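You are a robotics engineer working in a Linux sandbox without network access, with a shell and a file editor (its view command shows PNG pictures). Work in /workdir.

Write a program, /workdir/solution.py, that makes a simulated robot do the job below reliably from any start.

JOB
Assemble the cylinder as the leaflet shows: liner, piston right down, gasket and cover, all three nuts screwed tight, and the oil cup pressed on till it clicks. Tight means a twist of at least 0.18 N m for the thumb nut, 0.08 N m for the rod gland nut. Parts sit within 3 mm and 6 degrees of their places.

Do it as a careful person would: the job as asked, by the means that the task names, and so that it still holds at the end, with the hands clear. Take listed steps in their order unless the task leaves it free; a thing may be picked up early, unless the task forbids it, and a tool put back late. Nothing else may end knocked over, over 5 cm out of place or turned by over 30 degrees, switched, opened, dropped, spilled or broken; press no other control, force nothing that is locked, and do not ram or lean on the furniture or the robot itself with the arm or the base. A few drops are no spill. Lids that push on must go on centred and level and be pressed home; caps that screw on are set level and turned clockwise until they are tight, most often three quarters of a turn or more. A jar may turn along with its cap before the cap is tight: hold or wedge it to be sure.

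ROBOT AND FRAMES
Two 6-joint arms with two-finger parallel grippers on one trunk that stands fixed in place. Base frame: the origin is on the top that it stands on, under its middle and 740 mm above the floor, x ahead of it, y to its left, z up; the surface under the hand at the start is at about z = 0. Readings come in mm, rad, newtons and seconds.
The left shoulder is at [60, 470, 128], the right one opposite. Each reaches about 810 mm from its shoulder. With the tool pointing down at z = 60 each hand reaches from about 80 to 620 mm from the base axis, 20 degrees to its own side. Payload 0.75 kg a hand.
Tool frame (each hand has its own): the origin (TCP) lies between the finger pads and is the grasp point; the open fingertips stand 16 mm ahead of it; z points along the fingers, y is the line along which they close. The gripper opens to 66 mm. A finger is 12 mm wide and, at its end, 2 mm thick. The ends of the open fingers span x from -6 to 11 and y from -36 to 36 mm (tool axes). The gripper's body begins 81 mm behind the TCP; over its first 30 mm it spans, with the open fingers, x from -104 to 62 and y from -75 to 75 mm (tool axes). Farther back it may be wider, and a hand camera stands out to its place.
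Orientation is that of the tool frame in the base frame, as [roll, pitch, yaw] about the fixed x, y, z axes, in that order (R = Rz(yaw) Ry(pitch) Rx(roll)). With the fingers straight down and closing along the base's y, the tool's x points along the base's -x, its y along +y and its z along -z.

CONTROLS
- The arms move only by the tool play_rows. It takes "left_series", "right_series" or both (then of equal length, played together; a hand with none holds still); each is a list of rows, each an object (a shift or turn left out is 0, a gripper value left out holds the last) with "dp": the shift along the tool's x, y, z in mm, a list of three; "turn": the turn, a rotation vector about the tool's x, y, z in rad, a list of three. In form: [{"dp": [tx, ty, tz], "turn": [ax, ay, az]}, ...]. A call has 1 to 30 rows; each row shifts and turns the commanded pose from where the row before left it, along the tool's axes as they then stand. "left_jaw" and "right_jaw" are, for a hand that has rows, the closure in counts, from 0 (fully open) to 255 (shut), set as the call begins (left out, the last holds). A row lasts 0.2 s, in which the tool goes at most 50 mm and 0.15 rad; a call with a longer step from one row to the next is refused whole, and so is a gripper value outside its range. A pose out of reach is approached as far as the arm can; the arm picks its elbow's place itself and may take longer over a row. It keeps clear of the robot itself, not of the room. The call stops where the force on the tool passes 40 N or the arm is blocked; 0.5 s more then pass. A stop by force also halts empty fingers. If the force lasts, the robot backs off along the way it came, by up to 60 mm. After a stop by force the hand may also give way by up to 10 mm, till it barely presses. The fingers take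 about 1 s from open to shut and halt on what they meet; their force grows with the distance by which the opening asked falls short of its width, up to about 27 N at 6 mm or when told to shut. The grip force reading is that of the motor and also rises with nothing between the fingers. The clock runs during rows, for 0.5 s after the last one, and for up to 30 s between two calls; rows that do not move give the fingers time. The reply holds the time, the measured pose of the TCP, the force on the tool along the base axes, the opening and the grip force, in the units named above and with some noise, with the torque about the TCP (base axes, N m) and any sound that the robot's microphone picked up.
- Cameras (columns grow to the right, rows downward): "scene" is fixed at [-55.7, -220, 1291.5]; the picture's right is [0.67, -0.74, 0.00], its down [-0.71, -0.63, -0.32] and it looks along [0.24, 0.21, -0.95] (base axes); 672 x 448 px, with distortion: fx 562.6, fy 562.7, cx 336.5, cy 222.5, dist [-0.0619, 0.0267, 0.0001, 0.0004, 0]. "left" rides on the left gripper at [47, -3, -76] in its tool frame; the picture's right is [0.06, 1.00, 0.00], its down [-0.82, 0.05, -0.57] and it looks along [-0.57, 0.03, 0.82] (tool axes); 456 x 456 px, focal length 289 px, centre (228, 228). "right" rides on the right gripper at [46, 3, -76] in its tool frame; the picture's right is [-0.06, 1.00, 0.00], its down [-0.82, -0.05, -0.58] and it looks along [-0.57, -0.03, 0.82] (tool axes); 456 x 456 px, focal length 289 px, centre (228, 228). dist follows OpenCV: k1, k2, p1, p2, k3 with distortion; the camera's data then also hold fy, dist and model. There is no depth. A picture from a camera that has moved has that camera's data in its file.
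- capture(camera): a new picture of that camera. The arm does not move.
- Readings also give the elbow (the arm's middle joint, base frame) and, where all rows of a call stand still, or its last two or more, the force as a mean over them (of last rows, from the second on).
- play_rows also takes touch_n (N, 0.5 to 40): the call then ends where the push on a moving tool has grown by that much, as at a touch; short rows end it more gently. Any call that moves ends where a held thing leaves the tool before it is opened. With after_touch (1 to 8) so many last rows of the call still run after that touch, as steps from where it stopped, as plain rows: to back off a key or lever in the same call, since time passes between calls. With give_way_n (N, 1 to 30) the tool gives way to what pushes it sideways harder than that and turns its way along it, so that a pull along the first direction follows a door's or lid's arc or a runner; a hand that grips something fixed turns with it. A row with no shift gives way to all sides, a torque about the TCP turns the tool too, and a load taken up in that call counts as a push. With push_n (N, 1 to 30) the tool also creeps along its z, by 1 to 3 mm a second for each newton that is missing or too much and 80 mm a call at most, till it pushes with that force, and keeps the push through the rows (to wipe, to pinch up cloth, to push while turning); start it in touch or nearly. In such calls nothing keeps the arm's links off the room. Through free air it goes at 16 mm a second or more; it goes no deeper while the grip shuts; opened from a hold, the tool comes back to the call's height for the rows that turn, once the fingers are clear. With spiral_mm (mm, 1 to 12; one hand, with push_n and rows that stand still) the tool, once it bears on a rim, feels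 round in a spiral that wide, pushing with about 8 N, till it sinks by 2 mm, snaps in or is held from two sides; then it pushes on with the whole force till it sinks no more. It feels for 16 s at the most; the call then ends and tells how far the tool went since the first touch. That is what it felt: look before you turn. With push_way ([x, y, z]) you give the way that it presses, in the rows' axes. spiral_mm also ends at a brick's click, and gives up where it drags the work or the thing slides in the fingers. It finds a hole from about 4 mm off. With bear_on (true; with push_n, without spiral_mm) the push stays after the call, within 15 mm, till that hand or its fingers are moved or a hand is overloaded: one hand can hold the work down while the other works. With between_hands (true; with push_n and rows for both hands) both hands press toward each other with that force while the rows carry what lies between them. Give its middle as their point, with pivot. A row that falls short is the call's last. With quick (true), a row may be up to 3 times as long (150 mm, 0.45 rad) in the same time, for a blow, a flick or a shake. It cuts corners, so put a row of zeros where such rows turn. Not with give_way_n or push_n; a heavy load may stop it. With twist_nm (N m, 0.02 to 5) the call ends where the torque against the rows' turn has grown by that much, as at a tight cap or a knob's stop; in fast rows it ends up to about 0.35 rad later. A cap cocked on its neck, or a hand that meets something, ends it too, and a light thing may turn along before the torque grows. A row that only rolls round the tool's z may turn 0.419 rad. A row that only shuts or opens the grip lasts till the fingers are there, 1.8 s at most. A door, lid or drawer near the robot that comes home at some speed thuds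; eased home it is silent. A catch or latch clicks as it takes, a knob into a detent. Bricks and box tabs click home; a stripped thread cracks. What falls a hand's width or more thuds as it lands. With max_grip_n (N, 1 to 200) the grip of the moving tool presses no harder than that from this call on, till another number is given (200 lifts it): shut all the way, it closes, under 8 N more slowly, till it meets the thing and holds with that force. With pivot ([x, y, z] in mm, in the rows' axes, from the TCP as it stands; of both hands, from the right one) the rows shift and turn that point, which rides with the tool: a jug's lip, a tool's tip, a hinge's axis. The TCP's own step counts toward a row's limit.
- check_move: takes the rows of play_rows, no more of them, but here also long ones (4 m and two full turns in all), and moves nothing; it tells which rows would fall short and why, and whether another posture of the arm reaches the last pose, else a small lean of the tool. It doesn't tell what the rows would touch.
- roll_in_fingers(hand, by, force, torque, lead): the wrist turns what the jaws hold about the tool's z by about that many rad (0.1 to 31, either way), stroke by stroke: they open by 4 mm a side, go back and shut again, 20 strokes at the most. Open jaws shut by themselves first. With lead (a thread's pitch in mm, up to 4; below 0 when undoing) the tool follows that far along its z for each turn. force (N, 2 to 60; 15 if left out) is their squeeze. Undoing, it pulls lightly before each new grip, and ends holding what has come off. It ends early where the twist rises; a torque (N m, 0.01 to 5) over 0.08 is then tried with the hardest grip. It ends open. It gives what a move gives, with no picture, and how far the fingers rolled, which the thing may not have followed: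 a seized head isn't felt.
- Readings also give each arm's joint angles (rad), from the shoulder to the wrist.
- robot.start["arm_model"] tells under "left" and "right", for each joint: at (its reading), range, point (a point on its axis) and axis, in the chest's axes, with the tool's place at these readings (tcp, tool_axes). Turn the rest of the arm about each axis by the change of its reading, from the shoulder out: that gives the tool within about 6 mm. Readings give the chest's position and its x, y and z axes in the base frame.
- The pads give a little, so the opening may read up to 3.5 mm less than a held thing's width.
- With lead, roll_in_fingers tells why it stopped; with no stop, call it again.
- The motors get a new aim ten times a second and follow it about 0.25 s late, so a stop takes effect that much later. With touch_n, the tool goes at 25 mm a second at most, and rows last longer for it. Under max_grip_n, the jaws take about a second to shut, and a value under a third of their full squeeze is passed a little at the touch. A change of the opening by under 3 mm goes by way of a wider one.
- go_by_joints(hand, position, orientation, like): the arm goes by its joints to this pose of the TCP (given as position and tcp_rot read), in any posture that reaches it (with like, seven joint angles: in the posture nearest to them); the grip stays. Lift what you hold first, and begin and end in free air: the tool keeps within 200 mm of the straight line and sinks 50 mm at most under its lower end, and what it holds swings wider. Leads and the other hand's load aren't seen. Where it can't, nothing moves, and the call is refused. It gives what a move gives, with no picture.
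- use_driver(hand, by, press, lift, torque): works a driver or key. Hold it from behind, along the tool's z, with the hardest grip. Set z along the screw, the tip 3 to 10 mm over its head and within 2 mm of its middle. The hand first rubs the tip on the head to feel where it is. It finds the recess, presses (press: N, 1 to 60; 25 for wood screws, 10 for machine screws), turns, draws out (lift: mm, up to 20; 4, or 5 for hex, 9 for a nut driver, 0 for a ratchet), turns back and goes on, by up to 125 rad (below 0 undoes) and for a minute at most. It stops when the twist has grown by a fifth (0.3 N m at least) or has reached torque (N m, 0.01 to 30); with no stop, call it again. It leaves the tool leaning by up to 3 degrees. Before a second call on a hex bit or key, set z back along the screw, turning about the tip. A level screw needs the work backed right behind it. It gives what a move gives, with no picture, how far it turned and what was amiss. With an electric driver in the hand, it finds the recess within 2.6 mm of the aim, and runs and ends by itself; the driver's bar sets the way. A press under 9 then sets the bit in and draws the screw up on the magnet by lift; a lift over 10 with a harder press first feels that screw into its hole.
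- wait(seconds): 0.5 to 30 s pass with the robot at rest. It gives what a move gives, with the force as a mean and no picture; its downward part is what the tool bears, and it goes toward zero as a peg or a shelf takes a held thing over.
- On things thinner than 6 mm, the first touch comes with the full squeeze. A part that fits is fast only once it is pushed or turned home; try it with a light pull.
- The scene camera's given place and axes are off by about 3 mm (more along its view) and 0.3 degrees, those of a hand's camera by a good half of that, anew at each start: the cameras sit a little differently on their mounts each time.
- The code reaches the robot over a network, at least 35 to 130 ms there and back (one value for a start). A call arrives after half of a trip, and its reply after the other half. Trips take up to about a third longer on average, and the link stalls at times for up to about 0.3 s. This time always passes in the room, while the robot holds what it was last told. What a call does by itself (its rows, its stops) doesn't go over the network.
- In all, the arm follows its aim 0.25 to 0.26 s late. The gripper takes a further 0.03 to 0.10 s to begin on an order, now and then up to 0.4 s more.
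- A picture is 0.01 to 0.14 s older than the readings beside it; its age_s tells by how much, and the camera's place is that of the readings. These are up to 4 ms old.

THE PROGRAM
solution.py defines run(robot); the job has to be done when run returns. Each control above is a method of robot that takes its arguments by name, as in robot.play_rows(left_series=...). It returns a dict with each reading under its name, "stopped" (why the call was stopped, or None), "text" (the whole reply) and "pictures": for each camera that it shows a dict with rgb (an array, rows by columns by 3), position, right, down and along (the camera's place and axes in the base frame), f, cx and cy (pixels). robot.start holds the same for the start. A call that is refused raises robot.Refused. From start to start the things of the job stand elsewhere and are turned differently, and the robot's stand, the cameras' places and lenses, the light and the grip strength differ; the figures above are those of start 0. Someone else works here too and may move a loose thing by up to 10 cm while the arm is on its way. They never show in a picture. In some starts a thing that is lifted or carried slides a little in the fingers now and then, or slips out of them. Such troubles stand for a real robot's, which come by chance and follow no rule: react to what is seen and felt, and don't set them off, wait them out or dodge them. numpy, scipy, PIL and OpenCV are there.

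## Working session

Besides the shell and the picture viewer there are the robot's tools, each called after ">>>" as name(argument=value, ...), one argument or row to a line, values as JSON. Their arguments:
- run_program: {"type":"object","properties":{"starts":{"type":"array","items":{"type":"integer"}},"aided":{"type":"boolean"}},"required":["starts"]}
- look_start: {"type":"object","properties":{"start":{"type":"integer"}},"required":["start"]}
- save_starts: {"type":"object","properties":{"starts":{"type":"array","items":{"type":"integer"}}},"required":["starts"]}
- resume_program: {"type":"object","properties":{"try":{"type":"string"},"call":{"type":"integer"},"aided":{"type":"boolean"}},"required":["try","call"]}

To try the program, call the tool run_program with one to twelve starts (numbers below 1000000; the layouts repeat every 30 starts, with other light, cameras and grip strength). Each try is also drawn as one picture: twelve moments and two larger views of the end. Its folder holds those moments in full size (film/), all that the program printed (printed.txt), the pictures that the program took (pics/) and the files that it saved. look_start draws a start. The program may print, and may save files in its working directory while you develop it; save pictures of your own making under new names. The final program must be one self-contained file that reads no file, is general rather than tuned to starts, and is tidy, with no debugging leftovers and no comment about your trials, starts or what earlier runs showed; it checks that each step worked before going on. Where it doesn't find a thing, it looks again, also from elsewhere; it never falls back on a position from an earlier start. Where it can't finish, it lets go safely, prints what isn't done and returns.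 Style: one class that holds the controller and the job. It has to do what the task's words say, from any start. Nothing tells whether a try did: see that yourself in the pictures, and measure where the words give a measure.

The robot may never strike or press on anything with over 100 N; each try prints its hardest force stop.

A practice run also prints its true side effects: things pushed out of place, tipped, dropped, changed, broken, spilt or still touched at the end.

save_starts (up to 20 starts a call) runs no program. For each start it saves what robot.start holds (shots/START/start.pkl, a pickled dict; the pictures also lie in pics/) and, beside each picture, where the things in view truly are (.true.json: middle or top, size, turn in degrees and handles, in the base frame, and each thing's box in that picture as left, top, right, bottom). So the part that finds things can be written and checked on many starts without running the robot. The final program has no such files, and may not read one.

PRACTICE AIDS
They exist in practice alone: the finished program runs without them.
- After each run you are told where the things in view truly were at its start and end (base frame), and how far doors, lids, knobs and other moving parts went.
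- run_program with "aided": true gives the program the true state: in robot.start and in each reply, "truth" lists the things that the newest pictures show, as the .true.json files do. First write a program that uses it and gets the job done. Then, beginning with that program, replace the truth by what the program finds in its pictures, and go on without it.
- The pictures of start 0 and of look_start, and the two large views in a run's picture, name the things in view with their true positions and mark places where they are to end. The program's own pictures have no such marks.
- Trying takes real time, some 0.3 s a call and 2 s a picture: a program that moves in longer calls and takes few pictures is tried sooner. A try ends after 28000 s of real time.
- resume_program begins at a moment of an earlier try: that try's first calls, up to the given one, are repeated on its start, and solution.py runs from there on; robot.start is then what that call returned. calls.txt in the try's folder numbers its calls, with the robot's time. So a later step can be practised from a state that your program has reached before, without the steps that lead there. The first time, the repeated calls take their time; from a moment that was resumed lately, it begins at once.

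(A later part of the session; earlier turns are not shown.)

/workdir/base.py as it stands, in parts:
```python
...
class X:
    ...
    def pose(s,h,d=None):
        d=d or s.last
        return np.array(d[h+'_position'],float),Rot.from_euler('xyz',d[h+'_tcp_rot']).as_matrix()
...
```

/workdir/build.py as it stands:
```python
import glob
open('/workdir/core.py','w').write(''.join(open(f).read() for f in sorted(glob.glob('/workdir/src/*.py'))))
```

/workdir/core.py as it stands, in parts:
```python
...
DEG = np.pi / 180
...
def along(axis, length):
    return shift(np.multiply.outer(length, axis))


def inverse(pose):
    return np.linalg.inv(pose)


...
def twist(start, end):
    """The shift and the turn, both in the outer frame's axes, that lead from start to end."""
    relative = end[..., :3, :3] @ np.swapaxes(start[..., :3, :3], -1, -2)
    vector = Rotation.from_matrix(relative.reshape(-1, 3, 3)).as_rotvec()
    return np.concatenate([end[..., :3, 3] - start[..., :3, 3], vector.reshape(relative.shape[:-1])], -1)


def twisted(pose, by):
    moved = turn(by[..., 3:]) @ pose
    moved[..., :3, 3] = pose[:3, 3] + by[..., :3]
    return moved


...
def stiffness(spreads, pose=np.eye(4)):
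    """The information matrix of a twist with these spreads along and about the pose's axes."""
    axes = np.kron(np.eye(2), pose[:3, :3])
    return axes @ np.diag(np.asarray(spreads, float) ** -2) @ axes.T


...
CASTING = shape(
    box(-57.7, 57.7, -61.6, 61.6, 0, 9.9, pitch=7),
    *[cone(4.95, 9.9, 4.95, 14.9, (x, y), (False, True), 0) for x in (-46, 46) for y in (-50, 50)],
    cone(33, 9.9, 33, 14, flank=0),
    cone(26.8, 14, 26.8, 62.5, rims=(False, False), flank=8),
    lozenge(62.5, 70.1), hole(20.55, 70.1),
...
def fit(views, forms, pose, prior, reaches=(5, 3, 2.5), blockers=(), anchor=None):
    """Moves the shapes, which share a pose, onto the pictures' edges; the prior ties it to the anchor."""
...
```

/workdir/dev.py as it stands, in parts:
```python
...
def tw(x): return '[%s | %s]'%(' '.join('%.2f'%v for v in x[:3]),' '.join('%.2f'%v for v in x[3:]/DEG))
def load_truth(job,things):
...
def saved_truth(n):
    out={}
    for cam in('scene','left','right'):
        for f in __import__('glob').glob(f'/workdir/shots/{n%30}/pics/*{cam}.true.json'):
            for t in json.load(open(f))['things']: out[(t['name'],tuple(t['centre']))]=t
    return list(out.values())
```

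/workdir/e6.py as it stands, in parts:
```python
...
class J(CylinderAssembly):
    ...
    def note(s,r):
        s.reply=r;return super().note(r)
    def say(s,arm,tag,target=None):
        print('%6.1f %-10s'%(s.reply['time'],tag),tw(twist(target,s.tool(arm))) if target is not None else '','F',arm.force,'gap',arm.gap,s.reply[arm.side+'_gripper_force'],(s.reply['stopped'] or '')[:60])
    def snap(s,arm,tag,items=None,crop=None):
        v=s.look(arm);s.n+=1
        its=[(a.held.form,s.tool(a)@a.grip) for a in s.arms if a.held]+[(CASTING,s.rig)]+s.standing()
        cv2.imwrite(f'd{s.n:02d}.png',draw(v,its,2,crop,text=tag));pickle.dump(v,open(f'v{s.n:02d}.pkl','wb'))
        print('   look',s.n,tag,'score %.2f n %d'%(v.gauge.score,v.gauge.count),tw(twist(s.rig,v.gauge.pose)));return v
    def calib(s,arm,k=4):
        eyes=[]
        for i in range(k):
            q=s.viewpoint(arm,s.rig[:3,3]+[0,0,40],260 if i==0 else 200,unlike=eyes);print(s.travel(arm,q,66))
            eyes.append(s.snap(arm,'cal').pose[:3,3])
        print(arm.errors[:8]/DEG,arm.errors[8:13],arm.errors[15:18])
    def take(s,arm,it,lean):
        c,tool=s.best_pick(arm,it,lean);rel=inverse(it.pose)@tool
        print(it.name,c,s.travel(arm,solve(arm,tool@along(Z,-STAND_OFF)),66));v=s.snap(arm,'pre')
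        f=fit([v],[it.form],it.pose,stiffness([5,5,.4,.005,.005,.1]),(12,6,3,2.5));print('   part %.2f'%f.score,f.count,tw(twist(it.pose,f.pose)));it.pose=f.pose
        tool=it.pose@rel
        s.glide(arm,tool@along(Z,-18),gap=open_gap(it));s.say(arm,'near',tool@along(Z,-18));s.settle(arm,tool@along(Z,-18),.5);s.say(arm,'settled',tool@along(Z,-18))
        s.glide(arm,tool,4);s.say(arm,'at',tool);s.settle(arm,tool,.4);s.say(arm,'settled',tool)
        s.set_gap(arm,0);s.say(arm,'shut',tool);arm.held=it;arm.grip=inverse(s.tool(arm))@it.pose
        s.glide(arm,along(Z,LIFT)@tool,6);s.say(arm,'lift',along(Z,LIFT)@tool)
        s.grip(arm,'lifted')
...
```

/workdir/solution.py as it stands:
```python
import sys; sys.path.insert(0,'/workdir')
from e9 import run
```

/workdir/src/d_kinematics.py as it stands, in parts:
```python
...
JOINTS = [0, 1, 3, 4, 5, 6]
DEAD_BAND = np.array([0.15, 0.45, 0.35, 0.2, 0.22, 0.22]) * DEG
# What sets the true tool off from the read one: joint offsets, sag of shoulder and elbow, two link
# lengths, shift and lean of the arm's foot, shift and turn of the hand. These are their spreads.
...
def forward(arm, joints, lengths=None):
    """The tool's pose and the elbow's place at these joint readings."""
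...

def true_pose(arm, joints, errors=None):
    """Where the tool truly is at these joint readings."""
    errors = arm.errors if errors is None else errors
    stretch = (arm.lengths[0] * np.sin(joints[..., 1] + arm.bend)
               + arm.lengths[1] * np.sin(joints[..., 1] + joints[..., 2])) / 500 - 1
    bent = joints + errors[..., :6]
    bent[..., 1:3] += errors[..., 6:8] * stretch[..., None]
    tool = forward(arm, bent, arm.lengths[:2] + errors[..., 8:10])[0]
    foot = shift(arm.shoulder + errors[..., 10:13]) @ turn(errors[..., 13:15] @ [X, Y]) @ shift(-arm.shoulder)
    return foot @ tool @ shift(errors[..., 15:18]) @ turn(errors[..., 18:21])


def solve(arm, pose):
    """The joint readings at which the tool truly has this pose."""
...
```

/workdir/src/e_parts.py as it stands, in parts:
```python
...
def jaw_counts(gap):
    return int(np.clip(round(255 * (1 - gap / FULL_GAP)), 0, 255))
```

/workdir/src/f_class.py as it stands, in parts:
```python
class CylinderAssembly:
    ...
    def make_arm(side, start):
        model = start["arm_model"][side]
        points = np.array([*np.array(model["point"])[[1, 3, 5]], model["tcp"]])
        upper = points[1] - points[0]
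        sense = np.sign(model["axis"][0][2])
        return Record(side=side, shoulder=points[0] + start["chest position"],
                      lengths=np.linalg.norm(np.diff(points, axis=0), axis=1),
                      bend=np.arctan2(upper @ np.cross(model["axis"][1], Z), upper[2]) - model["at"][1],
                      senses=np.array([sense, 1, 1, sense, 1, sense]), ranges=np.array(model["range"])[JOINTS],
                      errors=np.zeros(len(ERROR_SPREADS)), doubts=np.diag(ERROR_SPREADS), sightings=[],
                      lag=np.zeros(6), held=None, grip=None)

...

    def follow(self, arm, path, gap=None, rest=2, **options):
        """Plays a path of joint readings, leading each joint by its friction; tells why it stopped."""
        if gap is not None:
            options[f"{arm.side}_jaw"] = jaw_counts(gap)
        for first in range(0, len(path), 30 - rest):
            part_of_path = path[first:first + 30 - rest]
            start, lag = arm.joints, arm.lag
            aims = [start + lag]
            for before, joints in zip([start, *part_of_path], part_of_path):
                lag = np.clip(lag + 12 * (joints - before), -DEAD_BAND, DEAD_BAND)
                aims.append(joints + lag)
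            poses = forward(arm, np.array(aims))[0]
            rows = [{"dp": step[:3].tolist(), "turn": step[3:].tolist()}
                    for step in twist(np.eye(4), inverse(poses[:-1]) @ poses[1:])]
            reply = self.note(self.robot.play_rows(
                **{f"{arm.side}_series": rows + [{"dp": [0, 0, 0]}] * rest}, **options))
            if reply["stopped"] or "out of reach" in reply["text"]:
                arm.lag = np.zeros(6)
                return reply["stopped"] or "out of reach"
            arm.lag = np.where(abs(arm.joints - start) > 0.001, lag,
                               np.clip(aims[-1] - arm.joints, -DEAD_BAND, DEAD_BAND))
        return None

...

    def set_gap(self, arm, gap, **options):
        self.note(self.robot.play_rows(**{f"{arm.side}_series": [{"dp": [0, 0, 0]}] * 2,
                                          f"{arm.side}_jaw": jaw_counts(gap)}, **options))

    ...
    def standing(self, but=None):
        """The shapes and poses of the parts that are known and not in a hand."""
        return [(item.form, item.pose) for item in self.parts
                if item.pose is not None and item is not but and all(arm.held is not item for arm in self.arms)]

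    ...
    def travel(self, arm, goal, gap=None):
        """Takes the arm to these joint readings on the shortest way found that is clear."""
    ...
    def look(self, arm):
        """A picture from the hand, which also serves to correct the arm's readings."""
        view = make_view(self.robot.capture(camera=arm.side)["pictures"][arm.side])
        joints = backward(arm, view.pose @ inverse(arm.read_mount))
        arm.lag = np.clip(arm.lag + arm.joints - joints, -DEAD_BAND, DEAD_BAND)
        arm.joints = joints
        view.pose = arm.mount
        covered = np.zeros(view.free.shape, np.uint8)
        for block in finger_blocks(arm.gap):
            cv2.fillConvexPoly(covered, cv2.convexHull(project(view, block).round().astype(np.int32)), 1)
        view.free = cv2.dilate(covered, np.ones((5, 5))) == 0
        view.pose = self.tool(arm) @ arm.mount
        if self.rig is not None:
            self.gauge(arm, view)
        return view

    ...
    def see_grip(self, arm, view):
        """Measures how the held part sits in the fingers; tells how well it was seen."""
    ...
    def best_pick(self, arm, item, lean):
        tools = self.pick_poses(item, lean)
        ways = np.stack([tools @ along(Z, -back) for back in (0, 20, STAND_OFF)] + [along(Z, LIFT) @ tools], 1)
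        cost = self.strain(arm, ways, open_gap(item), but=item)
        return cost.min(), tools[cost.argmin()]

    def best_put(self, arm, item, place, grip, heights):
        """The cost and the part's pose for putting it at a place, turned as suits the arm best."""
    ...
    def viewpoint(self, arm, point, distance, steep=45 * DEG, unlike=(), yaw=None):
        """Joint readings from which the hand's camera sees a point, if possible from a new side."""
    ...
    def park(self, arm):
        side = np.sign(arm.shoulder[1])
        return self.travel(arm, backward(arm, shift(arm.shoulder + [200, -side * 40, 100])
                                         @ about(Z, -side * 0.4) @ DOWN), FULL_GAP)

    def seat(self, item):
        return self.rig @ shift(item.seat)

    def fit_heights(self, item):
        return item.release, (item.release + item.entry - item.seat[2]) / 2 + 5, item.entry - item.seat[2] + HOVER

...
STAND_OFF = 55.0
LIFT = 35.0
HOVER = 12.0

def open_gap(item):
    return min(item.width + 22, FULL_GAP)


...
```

```bash
cd /workdir
python3 - <<'EOF'
s=open('src/d_kinematics.py').read()
s=s.replace('''DEAD_BAND = np.array([0.15, 0.45, 0.35, 0.2, 0.22, 0.22]) * DEG
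''','')
s=s.replace('''def true_pose(arm, joints, errors=None):
    """Where the tool truly is at these joint readings."""
    errors = arm.errors if errors is None else errors
    stretch = (arm.lengths[0] * np.sin(joints[..., 1] + arm.bend)
               + arm.lengths[1] * np.sin(joints[..., 1] + joints[..., 2])) / 500 - 1
    bent = joints + errors[..., :6]
    bent[..., 1:3] += errors[..., 6:8] * stretch[..., None]
''','''def stretch(arm, joints):
    """How far out the wrist is, in units of half a metre; the shoulder's load goes with it."""
    return (arm.lengths[0] * np.sin(joints[..., 1:2] + arm.bend)
            + arm.lengths[1] * np.sin(joints[..., 1:2] + joints[..., 2:3])) / 500


def lead(arm, joints, slack):
    """How far the aims lie from the joints; slack runs from -1 to 1 across each joint's dead band."""
    return slack * dead_band(arm, joints) - stretch(arm, joints) * [0, 0.5 * DEG, 0, 0, 0, 0]


def dead_band(arm, joints):
    """The half widths of the joints' friction, taken on the small side so as never to overshoot."""
    return (np.array([0.07, 0.05, 0.18, 0.06, 0.09, 0.07]) + stretch(arm, joints) * [0, 0.58, 0, 0, 0, 0]) * DEG


def true_pose(arm, joints, errors=None):
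    """Where the tool truly is at these joint readings."""
    errors = arm.errors if errors is None else errors
    bent = joints + errors[..., :6]
    bent[..., 1:3] += errors[..., 6:8] * (stretch(arm, joints) - 1)
''')
open('src/d_kinematics.py','w').write(s)
s=open('src/f_class.py').read()
a=s.index('    def follow(');b=s.index('    def set_gap')
s=s[:a]+'''    def follow(self, arm, path, gap=None, rest=1, **options):
        """Plays a path of joint readings, leading each joint by its friction; tells why it stopped."""
        if gap is not None:
            options[f"{arm.side}_jaw"] = jaw_counts(gap)
        for first in range(0, len(path), 30 - rest):
            points = np.vstack([arm.joints, path[first:first + 30 - rest]])
            bands, slacks = dead_band(arm, points), [arm.slack]
            for step, band in zip(np.diff(points, axis=0), bands[1:]):
                slacks.append(np.clip(slacks[-1] + step * [1, 8, 4, 1, 1, 1] / band, -1, 1))
            poses = forward(arm, points + lead(arm, points, np.array(slacks)))[0]
            rows = [{"dp": step[:3].tolist(), "turn": step[3:].tolist()}
                    for step in twist(np.eye(4), inverse(poses[:-1]) @ poses[1:])]
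            reply = self.note(self.robot.play_rows(
                **{f"{arm.side}_series": rows + [{"dp": [0, 0, 0]}] * rest}, **options))
            moved = arm.joints - points[0]
            if reply["stopped"] or "out of reach" in reply["text"]:
                arm.slack = np.zeros(6)
                return reply["stopped"] or "out of reach"
            arm.slack = np.clip(slacks[-1] + (points[-1] - arm.joints) / bands[-1], -1, 1)
            sliding = (abs(moved) > 0.15 * DEG) & (slacks[-1] * (points[-1] - points[-2]) > 0)
            arm.slack[sliding] = np.sign(slacks[-1][sliding])
        return None

    def glide(self, arm, pose, pace=12.0, **options):
        """Moves the tool along a straight line, by about pace mm a row."""
        start = self.tool(arm)
        by = twist(start, pose)
        count = int(np.ceil(max(np.linalg.norm(by[:3]) / pace, np.linalg.norm(by[3:]) / 0.08, 1)))
        path = solve(arm, twisted(start, np.outer(np.arange(1, count + 1) / count, by)))
        return self.follow(arm, path, **options)

    def steer(self, arm, frame, by, **options):
        """Makes a small twist of a frame fixed in the tool, sparing a joint that would have to reverse."""
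        here = self.tool(arm) @ frame
        weights = 1 / np.array([0.3, 0.3, 1.2, 0.5 * DEG, 0.5 * DEG, 0.3 * DEG])
        rates = twist(here, true_pose(arm, arm.joints + 1e-5 * np.eye(6)) @ frame) * weights / 1e-5
        choices = []
        for spared in ((), (1,), (2,)):
            step, used = np.zeros(6), np.setdiff1d(range(6), spared)
            step[used] = np.linalg.lstsq(rates[used].T, by * weights, rcond=None)[0]
            crossing = abs(np.sign(step) - arm.slack) * (step != 0) * dead_band(arm, arm.joints)
            doubt = np.minimum(0.4 * crossing, 3 * abs(step))[1:3, None] * rates[1:3]
            choices.append((((step @ rates - by * weights) ** 2).sum() + (doubt ** 2).sum(), step))
        step = min(choices, key=lambda choice: choice[0])[1]
        count = int(np.linalg.norm(by[:3]) / 4) + 1
        return self.follow(arm, arm.joints + np.outer(np.arange(1, count + 1) / count, step), rest=0, **options)

'''+s[b:]
s=s.replace('lag=np.zeros(6), held','slack=np.zeros(6), held')
s=s.replace('''        arm.lag = np.clip(arm.lag + arm.joints - joints, -DEAD_BAND, DEAD_BAND)
''','''        arm.slack = np.clip(arm.slack + (arm.joints - joints) / dead_band(arm, joints), -1, 1)
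''')
s=s.replace('HOVER = 12.0','HOVER = 22.0')
open('src/f_class.py','w').write(s)
s=open('e6.py').read()
a=s.index('    def take');
s=s[:a]+'''    def home(s,arm,frame,goal,end,tol,n=16,tag='',up=Z):
        """feedback descent of frame to goal+end"""
        for k in range(n):
            e=twist(s.tool(arm)@frame,goal);h=-e[:3]@up;lat=e[:3]+h*up
            print('      %s h %.1f'%(tag,h),lat[:2],e[3:]/DEG,'F',arm.force,arm.slack[1:3])
            if h<end+.8 and np.linalg.norm(lat)<tol and abs(e[5])<tol/40: return True
            st=np.clip((h-end)*.4+.4,-2,7) if h>end else (h-end)*.5
            s.steer(arm,frame,np.r_[.7*lat-st*up,.6*e[3:]])
        return False
    def take(s,arm,it,lean):
        c,tool=s.best_pick(arm,it,lean);rel=inverse(it.pose)@tool
        print(it.name,c,s.travel(arm,solve(arm,tool@along(Z,-STAND_OFF)),66));s.say(arm,'stand',tool@along(Z,-STAND_OFF));v=s.snap(arm,'pre')
        f=fit([v],[it.form],it.pose,stiffness([5,5,.4,.005,.005,.1]),(12,6,3,2.5));print('   part %.2f'%f.score,f.count,tw(twist(it.pose,f.pose)));it.pose=f.pose
        tool=it.pose@rel
        s.glide(arm,tool@along(Z,-22),gap=open_gap(it));s.say(arm,'near',tool@along(Z,-22))
        s.home(arm,along(Z,10),tool@along(Z,10),0,.8,up=-tool[:3,2]);s.say(arm,'settled',tool)
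        s.set_gap(arm,0);s.say(arm,'shut',tool);arm.held=it;arm.grip=inverse(s.tool(arm))@it.pose
        s.glide(arm,along(Z,LIFT)@tool,6);s.say(arm,'lift',along(Z,LIFT)@tool)
    def grip(s,arm,tag):
        v=s.snap(arm,tag);f=s.see_grip(arm,v);print('   grip %.2f'%f.score,f.count,tw(twist(arm.grip,f.pose)),np.sqrt(np.diag(np.linalg.inv(f.information+stiffness([5,5,5,.1,.1,.1]))))[:3]);arm.grip=f.pose
    def put(s,arm,it,obs):
        hs=s.fit_heights(it);c,pose=s.best_put(arm,it,s.seat(it),arm.grip,hs)
        T=lambda h:along(Z,h)@pose@inverse(arm.grip)
        print('put',c,s.travel(arm,solve(arm,T(hs[2]))));s.say(arm,'hover',T(hs[2]));s.grip(arm,'hover')
        e=hs[2]-HOVER
        s.home(arm,arm.grip,along(Z,e)@pose,8,1.5);s.grip(arm,'e+8')
        if it.name in('gasket','cover'): 
            v=s.snap(obs,'obs',crop=(pose[:3,3]+Z*e,110));f=fit([v],[it.form],s.tool(arm)@arm.grip,stiffness([1,1,1,.03,.03,.03]));print('   obs sees %.2f'%f.score,tw(twist(s.tool(arm)@arm.grip,f.pose)))
        s.home(arm,arm.grip,along(Z,e)@pose,1.8,.4)
        base=arm.force[2]
        for k in range(40):
            d=twist(s.tool(arm)@arm.grip,pose);h=-d[2]
            print('      in h %.1f'%h,d[:2],d[3:]/DEG,'F',arm.force)
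            if (h<hs[0]+.5 and hs[0]) or arm.force[2]>base+7 or h<-3: break
            st=3 if k==0 else 2 if (h>e-5 or h<hs[0]+6 or (it.name=='cover' and h<19)) else 5
            s.steer(arm,arm.grip,np.r_[.3*d[:2],-st,.3*d[3:]])
        s.grip(arm,'down')
        if it.screws:
            for k in range(3):
                r=s.note(robot_[0].roll_in_fingers(hand=arm.side,by=8,force=15,torque=.25 if 'thumb' in it.name else .12,lead=1.5));print(r['text'][r['text'].find('chest axes'):][60:],r['stopped']);s.say(arm,'rolled',T(0))
                v=s.snap(arm,'rolled');f=fit([v],[it.form],along(Z,2)@pose,stiffness([1,1,4,.02,.02,.01]),(10,5,3));print('   nut %.2f'%f.score,tw(twist(pose,f.pose)))
                if 'tight' in r['text'] or 'twist' in r['text']: break
        if it.name=='oil cup':
            for p in(8,15,25):
                r=s.note(robot_[0].play_rows(**{arm.side+'_series':[{'dp':[0,0,0]}]*8},push_n=p));print(r['text'][r['text'].find('chest axes'):][60:],[k for k in r if 'left' not in k and 'right' not in k]);s.say(arm,'press',T(0))
                if 'click' in r['text']: break
        s.set_gap(arm,min(66,it.width+8));s.say(arm,'open');arm.held=None;it.pose=pose
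        s.glide(arm,along(Z,25)@s.tool(arm),5);s.glide(arm,s.tool(arm)@along(Z,-25),gap=66);v=s.snap(arm,'after')
        f=fit([v],[it.form],pose,stiffness([1,1,4,.02,.02,.01]),(10,5,3),s.standing(it)+[(CASTING,s.rig)]);print('   placed %.2f'%f.score,f.count,tw(twist(pose,f.pose)))
robot_=[]
def run(robot):
    robot_.append(robot);j=J(robot);load_truth(j,saved_truth(0));L,R=j.arms
    print(j.park(R));j.calib(L,3);j.park(L);j.calib(R,3)
    print(j.travel(R,j.viewpoint(R,j.rig[:3,3]+[0,0,75],290,steep=70*DEG,yaw=60*DEG)))
    for it,lean in zip(j.parts[:4],(10,10,20,20)):
        j.take(L,it,lean*DEG);j.put(L,it,R)
    j.park(L)
    for it in j.parts[4:]:
        j.take(R,it,0);j.put(R,it,L)
'''
open('e10.py','w').write(s)
EOF
python3 build.py; sed -i 's/e9/e10/' solution.py; python3 -c "import e10"
```

```text
(no output)
```

>>> run_program(
  starts=[0],
  aided=true,
)

```text
start 0: the program ran to its end; ended at 624 s after 405 calls; force stops 0; side effects: cy piston is still touched; picture: runs/013_start0/film.png
truly, at the start (base frame, mm): cylinder liner middle [275.0, 88.0, 37.0], turned -18.0 degrees; piston middle [435.0, 108.0, 50.0], turned 26.0 degrees; cover gasket middle [245.0, 215.0, 22.0], turned -90.0 degrees; cylinder cover middle [378.0, 234.0, 22.0], turned 94.0 degrees; thumb nut middle [276.0, -134.0, 22.0], turned 110.0 degrees; thumb nut middle [264.0, -235.0, 22.0], turned 104.0 degrees; rod gland nut middle [337.0, -139.0, 17.0], turned 152.0 degrees; oil cup middle [429.0, -202.0, 16.0], turned -124.0 degrees; cylinder casting middle [285.0, -30.0, 53.0], turned -90.0 degrees; cylinder board middle [300.0, -30.0, 11.0], turned -90.0 degrees; leaflet middle [571.0, -15.0, 133.0], turned -90.0 degrees
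truly, at the end (base frame, mm): cylinder liner middle [461.0, 24.0, 19.0], turned 180.0 degrees; piston middle [21.0, -49.0, 11.0], turned 93.0 degrees; cover gasket middle [344.0, -28.0, 20.0], turned -71.0 degrees; cylinder cover middle [203.0, -23.0, 22.0], turned 96.0 degrees; thumb nut middle [286.0, 15.0, 106.0], turned -32.0 degrees; thumb nut middle [284.0, -27.0, 36.0], turned 25.0 degrees; rod gland nut middle [289.0, -21.0, 55.0], turned 118.0 degrees; oil cup middle [242.0, -24.0, 73.0], turned -162.0 degrees; cylinder casting middle [285.0, -25.0, 53.0], turned -91.0 degrees; cylinder board middle [300.0, -29.0, 11.0], turned -90.0 degrees; leaflet middle [571.0, -15.0, 133.0], turned -91.0 degrees
32 no clear way
 581.0 hover      [184.09 -173.92 -57.10 | -0.16 0.65 35.81] F [ 1.3  1.4 -6.3] gap 18.1 26.7 
   look 54 hover score 0.95 n 13 [-0.16 0.02 -0.03 | -0.00 0.01 0.01]
   grip 0.82 36 [0.36 -0.07 -1.07 | -0.18 0.49 0.02] [0.27 0.22 0.54]
       h -31.5 [-184.59  174.85] [  0.06  -0.76 -35.83] F [ 1.3  1.4 -6.3] [-0.54 -0.56]
       h -14.0 [-39.81  83.93] [ -0.25  -0.02 -13.94] F [ 6.5  9.3 -1.7] [-1.  1.]
       h -2.7 [-4.71 28.69] [ 0.03  0.04 -5.56] F [-3.7 -9.  -1.5] [ 1. -1.]
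       h 2.5 [-2.24  9.55] [-0.09  0.03 -2.65] F [-3.9 -9.8 -1.9] [ 1. -1.]
       h 4.7 [-0.22  2.74] [ 0.17  0.09 -0.82] F [-2.5 -5.5 -0.4] [ 1. -1.]
       h 6.5 [-0.73  1.1 ] [ 0.04  0.1  -0.29] F [ -3.  -10.   -2.2] [ 1. -1.]
   look 55 e+8 score 0.51 n 119 [0.05 0.65 -0.36 | 0.22 -0.18 -0.09]
   grip 0.82 36 [0.07 0.10 -0.38 | -0.02 -0.24 0.00] [0.28 0.21 0.55]
       h 7.0 [-0.69  0.93] [ 0.01  0.35 -0.23] F [ -3.  -10.   -2.2] [ 1.   -0.91]
       h 5.2 [ 0.36 -0.65] [-0.1   0.17 -0.18] F [ 0.4 -3.   0.8] [ 1.  -0.4]
       h 3.1 [ 0.96 -1.01] [-0.05 -0.   -0.01] F [-3.9 -9.1 -1.9] [ 1.   -0.76]
       h 3.0 [ 0.96 -1.01] [-0.05 -0.   -0.01] F [-0.6  0.2  0.7] [ 1.   -0.83]
       h 2.9 [ 0.17 -1.24] [-0.1  -0.   -0.01] F [1.3 3.6 3.1] [ 1.   -0.33]
       h 2.1 [ 0.19 -0.18] [ 0.18 -0.06 -0.01] F [-2.9 -6.3 -0.3] [ 1.   -0.52]
      in h 11.7 [ 0.19 -0.18] [ 0.18 -0.06 -0.01] F [-2.9 -6.3 -0.3]
      in h 11.3 [ 0.24 -0.12] [ 0.3  -0.18 -0.01] F [-1.6 -1.9  4.9]
      in h 11.3 [ 0.01 -0.59] [ 0.36 -0.12 -0.12] F [-5.2 -9.8  3.8]
      in h 10.9 [ 0.11 -0.49] [ 0.36 -0.12 -0.12] F [-2.5 -4.4  7.8]
   look 56 down score 0.50 n 108 [0.30 0.54 0.45 | -0.04 0.23 0.09]
   grip 0.78 36 [0.06 0.06 -0.03 | -0.16 0.08 0.01] [0.3  0.22 0.54]
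0.0, 1.0]] ['stopped', 'text', 'time', 'chest position', 'chest axes', 'truth', 'pictures']
 615.3 press      [0.13 1.06 10.93 | -0.08 0.15 0.12] F [-3.2 -5.1  8.8] gap 18.1 27.5 
0.0, 1.0]] ['stopped', 'text', 'time', 'chest position', 'chest axes', 'truth', 'pictures']
 617.5 press      [1.37 4.70 2.00 | 1.07 -0.36 0.09] F [ 0.1  3.1 17.8] gap 18.1 26.6 
0.0, 1.0]]
heard: snap ['stopped', 'text', 'time', 'chest position', 'chest axes', 'heard', 'truth', 'pictures']
 619.7 press      [0.57 4.91 -4.93 | 1.54 -0.40 0.20] F [-1.1 -3.6 24.1] gap 17.8 26.5 
 620.9 open        F [-1.1 -0.7 14.3] gap 27.9 0.4 
   look 57 after score 0.49 n 177 [0.19 1.94 -0.46 | -0.22 -0.15 -0.09]
   placed 0.34 45 [-1.51 1.03 3.99 | -0.65 0.28 -0.00]
```

```bash
cd /workdir && ls && wc -l src/*.py e10.py dev.py && cat runs/013_start0/printed.txt | head -150
```

```text
__pycache__
ba.py
base.py
build.py
core.py
dev.py
e1.py
e10.py
e2.py
e3.py
e4.py
e5.py
e6.py
e7.py
e8.py
e9.py
f1.py
f2.py
f3.py
f4.py
f5.py
f6.py
f7.py
k2.py
kin.py
lay.py
m1.py
m10.py
m11.py
m12.py
m13.py
m2.py
m3.py
m4.py
m5.py
m6.py
m7.py
m8.py
m9.py
mont.py
pics
plot.py
runs
shots
solution.py
src
start0
t1.py
v
vis0.py
   91 src/a_geometry.py
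  176 src/b_shapes.py
  129 src/c_vision.py
   95 src/d_kinematics.py
   36 src/e_parts.py
  289 src/f_class.py
   77 e10.py
   32 dev.py
  925 total
None
None
   look 1 cal score 0.86 n 413 [4.71 2.20 -0.94 | 1.70 -2.33 -3.02]
None
   look 2 cal score 0.86 n 366 [-2.22 1.28 -1.14 | 0.57 -0.05 0.04]
None
   look 3 cal score 0.83 n 365 [0.21 -0.87 1.04 | 0.04 -0.01 0.06]
[-0.76  0.05  0.11  2.97 -0.9   1.82 -0.05 -0.15] [0.49 0.03 0.43 3.36 0.39] [ 0.65  0.4  -0.16]
None
   look 4 cal score 0.86 n 392 [-7.55 4.84 2.28 | 1.45 2.06 -1.30]
None
   look 5 cal score 0.87 n 365 [-1.83 -2.25 -0.31 | -0.01 0.19 0.22]
None
   look 6 cal score 0.82 n 348 [0.85 0.41 0.37 | -0.02 -0.20 -0.05]
[ 0.47  0.04  0.4  -2.25 -0.34 -0.35 -0.06 -0.2 ] [0.77 0.36 0.18 1.34 0.79] [ 0.66 -0.64 -0.25]
None
liner 0.015173531811461357 None
  47.6 stand      [0.49 3.11 -2.08 | 0.91 0.07 -0.08] F [-3.6  6.7 -0.5] gap 66.1 0.1 
   look 7 pre score 0.85 n 305 [0.91 -0.70 0.18 | -0.16 -0.02 -0.04]
   part 0.83 119 [-0.09 0.25 0.12 | 0.15 0.18 -0.00]
  49.4 near       [1.27 -3.70 2.74 | -0.50 -0.18 0.07] F [0.  0.1 3.4] gap 59.7 0.0 
       h 24.1 [-1.49  4.08] [ 0.5   0.18 -0.07] F [0.  0.1 3.4] [1. 1.]
       h 17.2 [-0.55  1.88] [ 0.44  0.18 -0.01] F [ 0.6 -2.4  4.3] [1. 1.]
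       h 10.6 [-0.27 -0.1 ] [ 0.04 -0.03 -0.15] F [ 1.  -2.   4.9] [1. 1.]
       h 6.0 [-0.24  0.17] [ 0.03 -0.02 -0.07] F [ 0.4 -1.1  4.8] [1. 1.]
       h 3.7 [-0.2  -0.17] [0.14 0.06 0.25] F [ 0.5 -1.3  4.3] [1. 1.]
       h 1.0 [-0.08 -0.44] [-0.03  0.1   0.16] F [-1.2  0.3  3. ] [1.  0.6]
       h 0.3 [-0.37 -0.14] [0.12 0.19 0.15] F [ 1.  -2.3  4.6] [1.   0.13]
  54.7 settled    [0.31 0.21 0.34 | -0.12 -0.19 -0.15] F [ 1.  -2.3  4.6] gap 59.7 0.1 
  56.0 shut       [0.48 0.42 0.23 | -0.05 -0.14 0.42] F [-2.1  5.   2.6] gap 37.2 26.4 
  58.0 lift       [-2.30 3.51 -9.72 | 0.87 0.63 -0.02] F [ 0.  -0.7 -7.5] gap 37.2 26.6 
put 0.6233788000954154 no clear way
  58.0 hover      [-12.64 121.36 -66.93 | 1.17 0.83 11.56] F [ 0.  -0.7 -7.5] gap 37.2 26.6 
   look 8 hover score 0.85 n 156 [-0.14 0.12 -0.50 | 0.03 0.04 -0.01]
   grip 0.80 118 [0.00 0.68 -0.09 | -0.02 -0.17 0.06] [0.13 0.11 0.16]
       h -42.4 [  12.99 -121.79] [ -0.85  -0.66 -11.53] F [ 0.  -0.7 -7.5] [-0.67 -0.09]
       h -17.7 [  2.94 -56.36] [-1.99 -0.43 -5.82] F [-9.6 26.9  1.7] [ 1. -1.]
       h -3.9 [13.2  -5.04] [ 0.61  0.24 -1.12] F [-5.6 14.  -5.6] [ 1. -1.]
       h 1.6 [ 4.15 -1.49] [ 0.4   0.19 -0.36] F [-6.2 13.9 -4.7] [ 1. -1.]
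       h 4.9 [ 1.75 -0.33] [ 0.22 -0.04  0.2 ] F [-6.7 15.3 -5.6] [ 1. -1.]
       h 6.3 [0.72 0.99] [ 0.22 -0.04  0.23] F [-6.2 15.  -6. ] [ 1. -1.]
   look 9 e+8 score 0.57 n 184 [0.58 -0.10 0.10 | 0.16 0.17 0.03]
   grip 0.21 118 [3.16 -0.49 0.23 | 0.35 0.71 -0.38] [0.55 0.35 0.33]
       h 5.5 [ 3.58 -2.17] [-0.33 -0.72 -0.1 ] F [-6.2 15.  -6. ] [ 0.97 -0.74]
       h 5.0 [-0.5  -1.04] [-0.29 -0.06 -0.12] F [-3.8  7.4 -0.2] [1. 1.]
       h 2.7 [-0.12 -0.94] [-0.48 -0.24 -0.22] F [-6.2 10.6 -3.3] [0.57 1.  ]
       h 1.8 [-0.59 -0.43] [-0.36 -0.2  -0.12] F [-4.6 11.9 -3.5] [0.52 1.  ]
       h 1.6 [-0.59 -0.33] [-0.36 -0.2  -0.12] F [-5.2 11.8 -3.7] [0.48 1.  ]
       h 1.7 [0.23 2.5 ] [-0.02  0.03  0.14] F [ 0.4 -2.3  0.1] [0. 1.]
       h 0.1 [0.53 1.17] [-0.34 -0.07  0.25] F [  5.2 -12.4   1.7] [-0.6  -0.14]
       h 0.4 [0.78 1.03] [-0.19 -0.32  0.3 ] F [-0.4 -0.1 -5. ] [-1.   -0.73]
       h 0.6 [0.78 0.84] [-0.19 -0.32  0.3 ] F [  6.2 -14.1   0.7] [-1. -1.]
       h 0.8 [0.78 0.74] [-0.19 -0.32  0.3 ] F [  4.4 -13.3  -1. ] [-1. -1.]
       h 1.0 [0.49 0.46] [-0.27 -0.29 -0.05] F [ 3.6 -9.6 -2.6] [-1.   -0.39]
       h 1.2 [0.43 0.05] [-0.45  0.07  0.12] F [ 2.1 -4.2 -3.8] [-0.97 -0.85]
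       h 1.5 [ 0.19 -0.23] [-0.44  0.01  0.01] F [  5.9 -15.8  -0.4] [-1.   -0.84]
      in h 57.6 [ 0.19 -0.23] [-0.44  0.01  0.01] F [  5.9 -15.8  -0.4]
      in h 57.3 [-0.33  0.19] [-0.02  0.03 -0.17] F [  7.4 -17.7   1.4]
      in h 57.3 [-0.33  0.2 ] [-0.02  0.03 -0.17] F [  7.9 -19.7   5.3]
      in h 56.5 [-0.63  0.46] [ 0.16  0.2  -0.22] F [  7.4 -18.7   5.5]
      in h 56.3 [-0.71  0.72] [ 0.33  0.26 -0.12] F [  6.8 -19.3   6. ]
      in h 55.2 [-1.34  1.26] [ 0.47  0.37 -0.09] F [  8.3 -18.9   6.4]
      in h 52.4 [-3.96 -2.61] [ 0.12  0.2  -0.27] F [ 4.  -7.8  2. ]
      in h 51.5 [-4.33 -3.37] [ 0.06  0.18 -0.39] F [ 3.4 -6.8  1.8]
      in h 49.7 [-4.24 -3.39] [ 0.06  0.18 -0.41] F [ 5.2 -8.2  2.6]
      in h 47.5 [-5.32 -0.52] [ 1.07  0.63 -0.24] F [  5.8 -11.1   6.2]
      in h 46.5 [-5.64  0.97] [ 1.46  0.7  -0.32] F [  8.1 -15.4   9.5]
   look 10 down score 0.62 n 158 [-0.22 -0.09 0.13 | -0.08 -0.03 0.01]
   grip 0.22 118 [0.96 -0.30 0.90 | 0.34 -0.34 -0.36] [0.45 0.5  0.3 ]
  93.2 open        F [ 3.4 -6.8  2.8] gap 46.2 0.9 
   look 11 after score 0.70 n 287 [0.00 0.36 -0.03 | 0.00 0.06 -0.04]
   placed 0.00 0 [0.00 0.00 0.00 | 0.00 0.00 0.00]
piston 0.04057827394885159 None
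  99.7 stand      [0.47 -1.99 3.39 | -0.79 -0.06 -0.04] F [ 12.1 -12.4   2.2] gap 66.2 0.0 
   look 12 pre score 0.91 n 38 [0.22 -0.31 -0.18 | -0.03 0.02 -0.01]
   part 0.82 112 [0.78 0.05 0.13 | 0.15 0.01 0.01]
 101.6 near       [0.27 0.74 3.80 | -0.64 -0.36 0.03] F [ 2.3 -0.9  3.4] gap 30.0 0.2 
       h 25.8 [-0.81 -0.18] [ 0.64  0.36 -0.03] F [ 2.3 -0.9  3.4] [1. 1.]
       h 16.6 [ 0.67 -2.38] [-0.47 -0.23 -0.02] F [-2.1  3.6  2. ] [1. 1.]
       h 11.4 [-1.28  0.65] [ 0.06  0.37 -0.1 ] F [ 1.4 -1.1  3. ] [1. 1.]
       h 6.6 [-0.09  1.49] [ 0.25  0.01 -0.18] F [ 2.6 -2.4  3.8] [1. 1.]
       h 3.4 [0.38 0.89] [ 0.29 -0.02 -0.09] F [ 1.4 -1.4  3.7] [1. 1.]
       h -0.9 [ 1.23 -1.3 ] [-0.29 -0.57 -0.07] F [-2.   1.6  1.1] [1. 1.]
       h -0.9 [ 0.19 -1.77] [-0.44 -0.17 -0.03] F [ 2.8 -3.1  1.1] [0.3 0.5]
       h -1.1 [-0.36 -0.59] [-0.23  0.12  0.12] F [ 5.8 -5.4  0.7] [-0.47  0.34]
 107.7 settled    [0.48 0.42 -1.14 | 0.23 -0.12 -0.12] F [ 5.8 -5.4  0.7] gap 30.0 0.1 
 109.0 shut       [0.69 -0.08 -0.93 | 0.19 -0.16 -0.12] F [ 6.6 -6.3  0.6] gap 6.9 26.7 
 111.0 lift       [-2.46 2.18 -7.25 | 0.71 0.56 -0.01] F [ 1.3 -1.5 -6.9] gap 6.9 27.2 
put 0.27539024987045124 None
 118.0 hover      [0.01 -2.21 15.45 | -1.65 -1.20 -0.16] F [-6.1 13.8  0.1] gap 6.9 27.0 
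   look 13 hover score 0.78 n 175 [0.12 -0.54 -0.68 | -0.08 0.00 -0.03]
   grip 0.85 99 [-0.01 0.76 -1.60 | -0.28 -0.54 0.37] [0.11 0.09 0.68]
       h 39.4 [-1.11  4.25] [2.05 1.65 0.5 ] F [-6.1 13.8  0.1] [ 1. -1.]
       h 39.1 [-2.21  3.85] [1.93 1.27 0.33] F [-2.3  5.9  9.4] [ 1. -1.]
       h 38.9 [-1.38  2.66] [1.44 0.94 0.36] F [-3.4  8.1 11.4] [ 1. -1.]
       h 34.6 [-1.05  1.11] [0.92 0.12 0.02] F [-2.5  4.9 13.1] [1.   0.83]
       h 29.5 [-1.39  2.45] [ 0.84  0.14 -0.31] F [ 4.4 -9.8 22.2] [1. 1.]
       h 21.0 [-0.05 -0.26] [-0.24  0.12 -0.16] F [  4.7 -10.2  22.3] [0.81 1.  ]
       h 15.1 [-0.18 -0.91] [-0.43 -0.12  0.22] F [  4.1 -10.5  21.9] [0.91 1.  ]
       h 10.3 [ 0.2  -0.95] [-0.52 -0.29 -0.15] F [ 4.5 -9.8 22.1] [1. 1.]
       h 9.3 [ 0.1  -0.96] [-0.51 -0.29 -0.16] F [  4.1 -10.5  22.5] [1. 1.]
       h 9.2 [ 0.   -0.96] [-0.51 -0.29 -0.17] F [ 0.3  1.1 17.2] [0.99 1.  ]
       h 9.2 [ 0.   -0.96] [-0.51 -0.29 -0.17] F [-1.9  6.5 15.8] [0.99 1.  ]
       h 6.1 [-0.16 -0.45] [-0.43 -0.14  0.12] F [ 4.3 -7.1 21.7] [1. 1.]
   look 14 e+8 score 0.64 n 202 [0.48 -0.17 -0.71 | -0.26 -0.04 -0.08]
   grip 0.39 105 [1.32 -0.39 2.23 | 0.20 1.55 -0.20] [0.22 0.14 1.21]
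       h 4.1 [ 1.33 -1.13] [-1.76 -0.93 -0.1 ] F [ 4.3 -7.1 21.7] [ 1.   -0.03]
       h 3.7 [ 0.65 -0.77] [-1.72 -0.85 -0.06] F [-3.3  7.3 15. ] [1.   0.08]
       h 1.9 [ 0.46 -0.84] [-1.93 -0.92 -0.05] F [-6.  13.2 12. ] [1. 1.]
       h 1.9 [ 0.45 -0.74] [-1.93 -0.92 -0.05] F [-4.4 13.1 12.9] [0.95 1.  ]
       h 1.6 [-0.68  0.98] [-1.61 -0.75  0.2 ] F [ 3.2 -6.  22.3] [0.89 1.  ]
       h 1.4 [-0.31  0.3 ] [-1.72 -0.79  0.21] F [ 3.  -4.5 15.8] [-0.1   0.18]
       h 1.2 [-0.15  0.83] [-0.79 -0.14  0.2 ] F [  7.6 -14.4  15.6] [-1.  1.]
       h 1.4 [-0.45  1.03] [-0.18  0.16 -0.06] F [  7.2 -15.2  15.1] [-1.  1.]
       h 1.4 [-0.3   1.01] [ 0.11  0.2  -0.14] F [  6.8 -14.9  14.7] [-1.  1.]
       h 1.5 [0.21 0.12] [ 0.11  0.02 -0.17] F [  7.6 -14.2  14.7] [-1.  1.]
      in h 57.6 [0.21 0.12] [ 0.11  0.02 -0.17] F [  7.6 -14.2  14.7]
      in h 57.5 [0.28 0.11] [ 0.16  0.03 -0.18] F [  6.1 -14.4  17.3]
      in h 57.2 [-0.01  1.05] [ 0.49  0.14 -0.21] F [  6.6 -14.1  17.4]
      in h 57.2 [-0.1   1.22] [ 0.65  0.19 -0.22] F [  6.  -13.   18.2]
      in h 57.0 [-0.26  1.46] [0.74 0.34 0.14] F [  6.6 -14.4  18.9]
      in h 56.9 [-0.16  1.81] [0.89 0.27 0.27] F [ 0.9 -4.3 15.8]
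      in h 56.9 [-0.17  1.57] [0.93 0.34 0.25] F [  5.3 -13.6  20.7]
      in h 56.7 [-0.38  1.7 ] [1.13 0.46 0.21] F [  5.9 -12.1  21. ]
      in h 56.7 [-0.37  1.58] [1.12 0.46 0.04] F [ 3.1 -7.  19.6]
      in h 54.7 [-0.21  1.38] [ 1.01  0.42 -0.08] F [  5.3 -11.2  20.8]
      in h 53.0 [-0.22  0.6 ] [ 0.85  0.37 -0.09] F [ 3.4 -9.  21. ]
      in h 50.1 [0.03 0.2 ] [ 0.74  0.33 -0.05] F [  5.4 -10.7  21.8]
   look 15 down score 0.60 n 195 [-0.17 0.17 -0.75 | -0.18 -0.08 -0.08]
   grip 0.36 105 [-0.84 0.14 -0.91 | -0.17 -0.54 0.19] [0.24 0.15 1.1 ]
 146.1 open        F [ 0.7 -0.7  2.1] gap 15.7 0.2 
   look 16 after score 0.71 n 318 [0.14 -0.13 -0.03 | -0.10 0.01 0.02]
   placed 0.29 32 [-0.02 0.20 0.97 | -0.42 0.42 -0.00]
gasket 0.6783939943974667 None
 153.0 stand      [0.17 -2.73 4.74 | -1.10 -0.30 0.17] F [ 6.5 -6.   0.4] gap 66.0 0.1 
   look 17 pre score 0.80 n 417 [-0.54 0.76 -0.76 | 0.13 -0.10 0.03]
   part 0.92 116 [-0.27 0.73 0.07 | 0.01 -0.05 0.16]
 154.9 near       [0.42 0.03 1.33 | -0.22 -0.28 -0.14] F [0.4 0.1 4. ] gap 66.0 0.0 
       h 23.3 [-0.46  0.43] [0.22 0.28 0.14] F [0.4 0.1 4. ] [1. 1.]
       h 16.9 [-0.92 -0.33] [0.11 0.2  0.01] F [1.6 0.  3.4] [1. 1.]
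       h 9.8 [-0.64 -0.15] [-0.18  0.12  0.  ] F [ 0.9 -0.2  4.3] [1. 1.]
       h 5.6 [-0.35 -0.4 ] [-0.22  0.02 -0.22] F [ 2.4 -0.2  4.8] [1. 1.]
       h 2.8 [1.  0.7] [ 0.15 -0.03 -0.01] F [ 0.6 -0.4  5.1] [1. 1.]
       h 0.9 [0.4  0.48] [ 0.25 -0.01 -0.03] F [ 1.6 -1.3  5. ] [1.   0.69]
       h -0.3 [-0.03 -1.61] [-0.27  0.01 -0.02] F [0.6 1.  3.9] [1.   0.55]
       h -0.3 [0.67 0.08] [ 0.24 -0.05  0.27] F [ 1.1 -2.   2.7] [0.07 0.4 ]
 161.0 settled    [-0.65 -0.13 -0.24 | -0.24 0.05 -0.27] F [ 1.1 -2.   2.7] gap 66.0 0.1 
 162.7 shut       [-0.59 0.07 -0.35 | -0.12 0.06 0.02] F [ 0.6 -1.   1.1] gap 54.8 27.0 
 164.7 lift       [-1.97 2.13 -3.61 | 0.32 0.30 -0.09] F [-0.3  1.1 -6.4] gap 54.8 26.4 
put 0.8817742126662822 None
```

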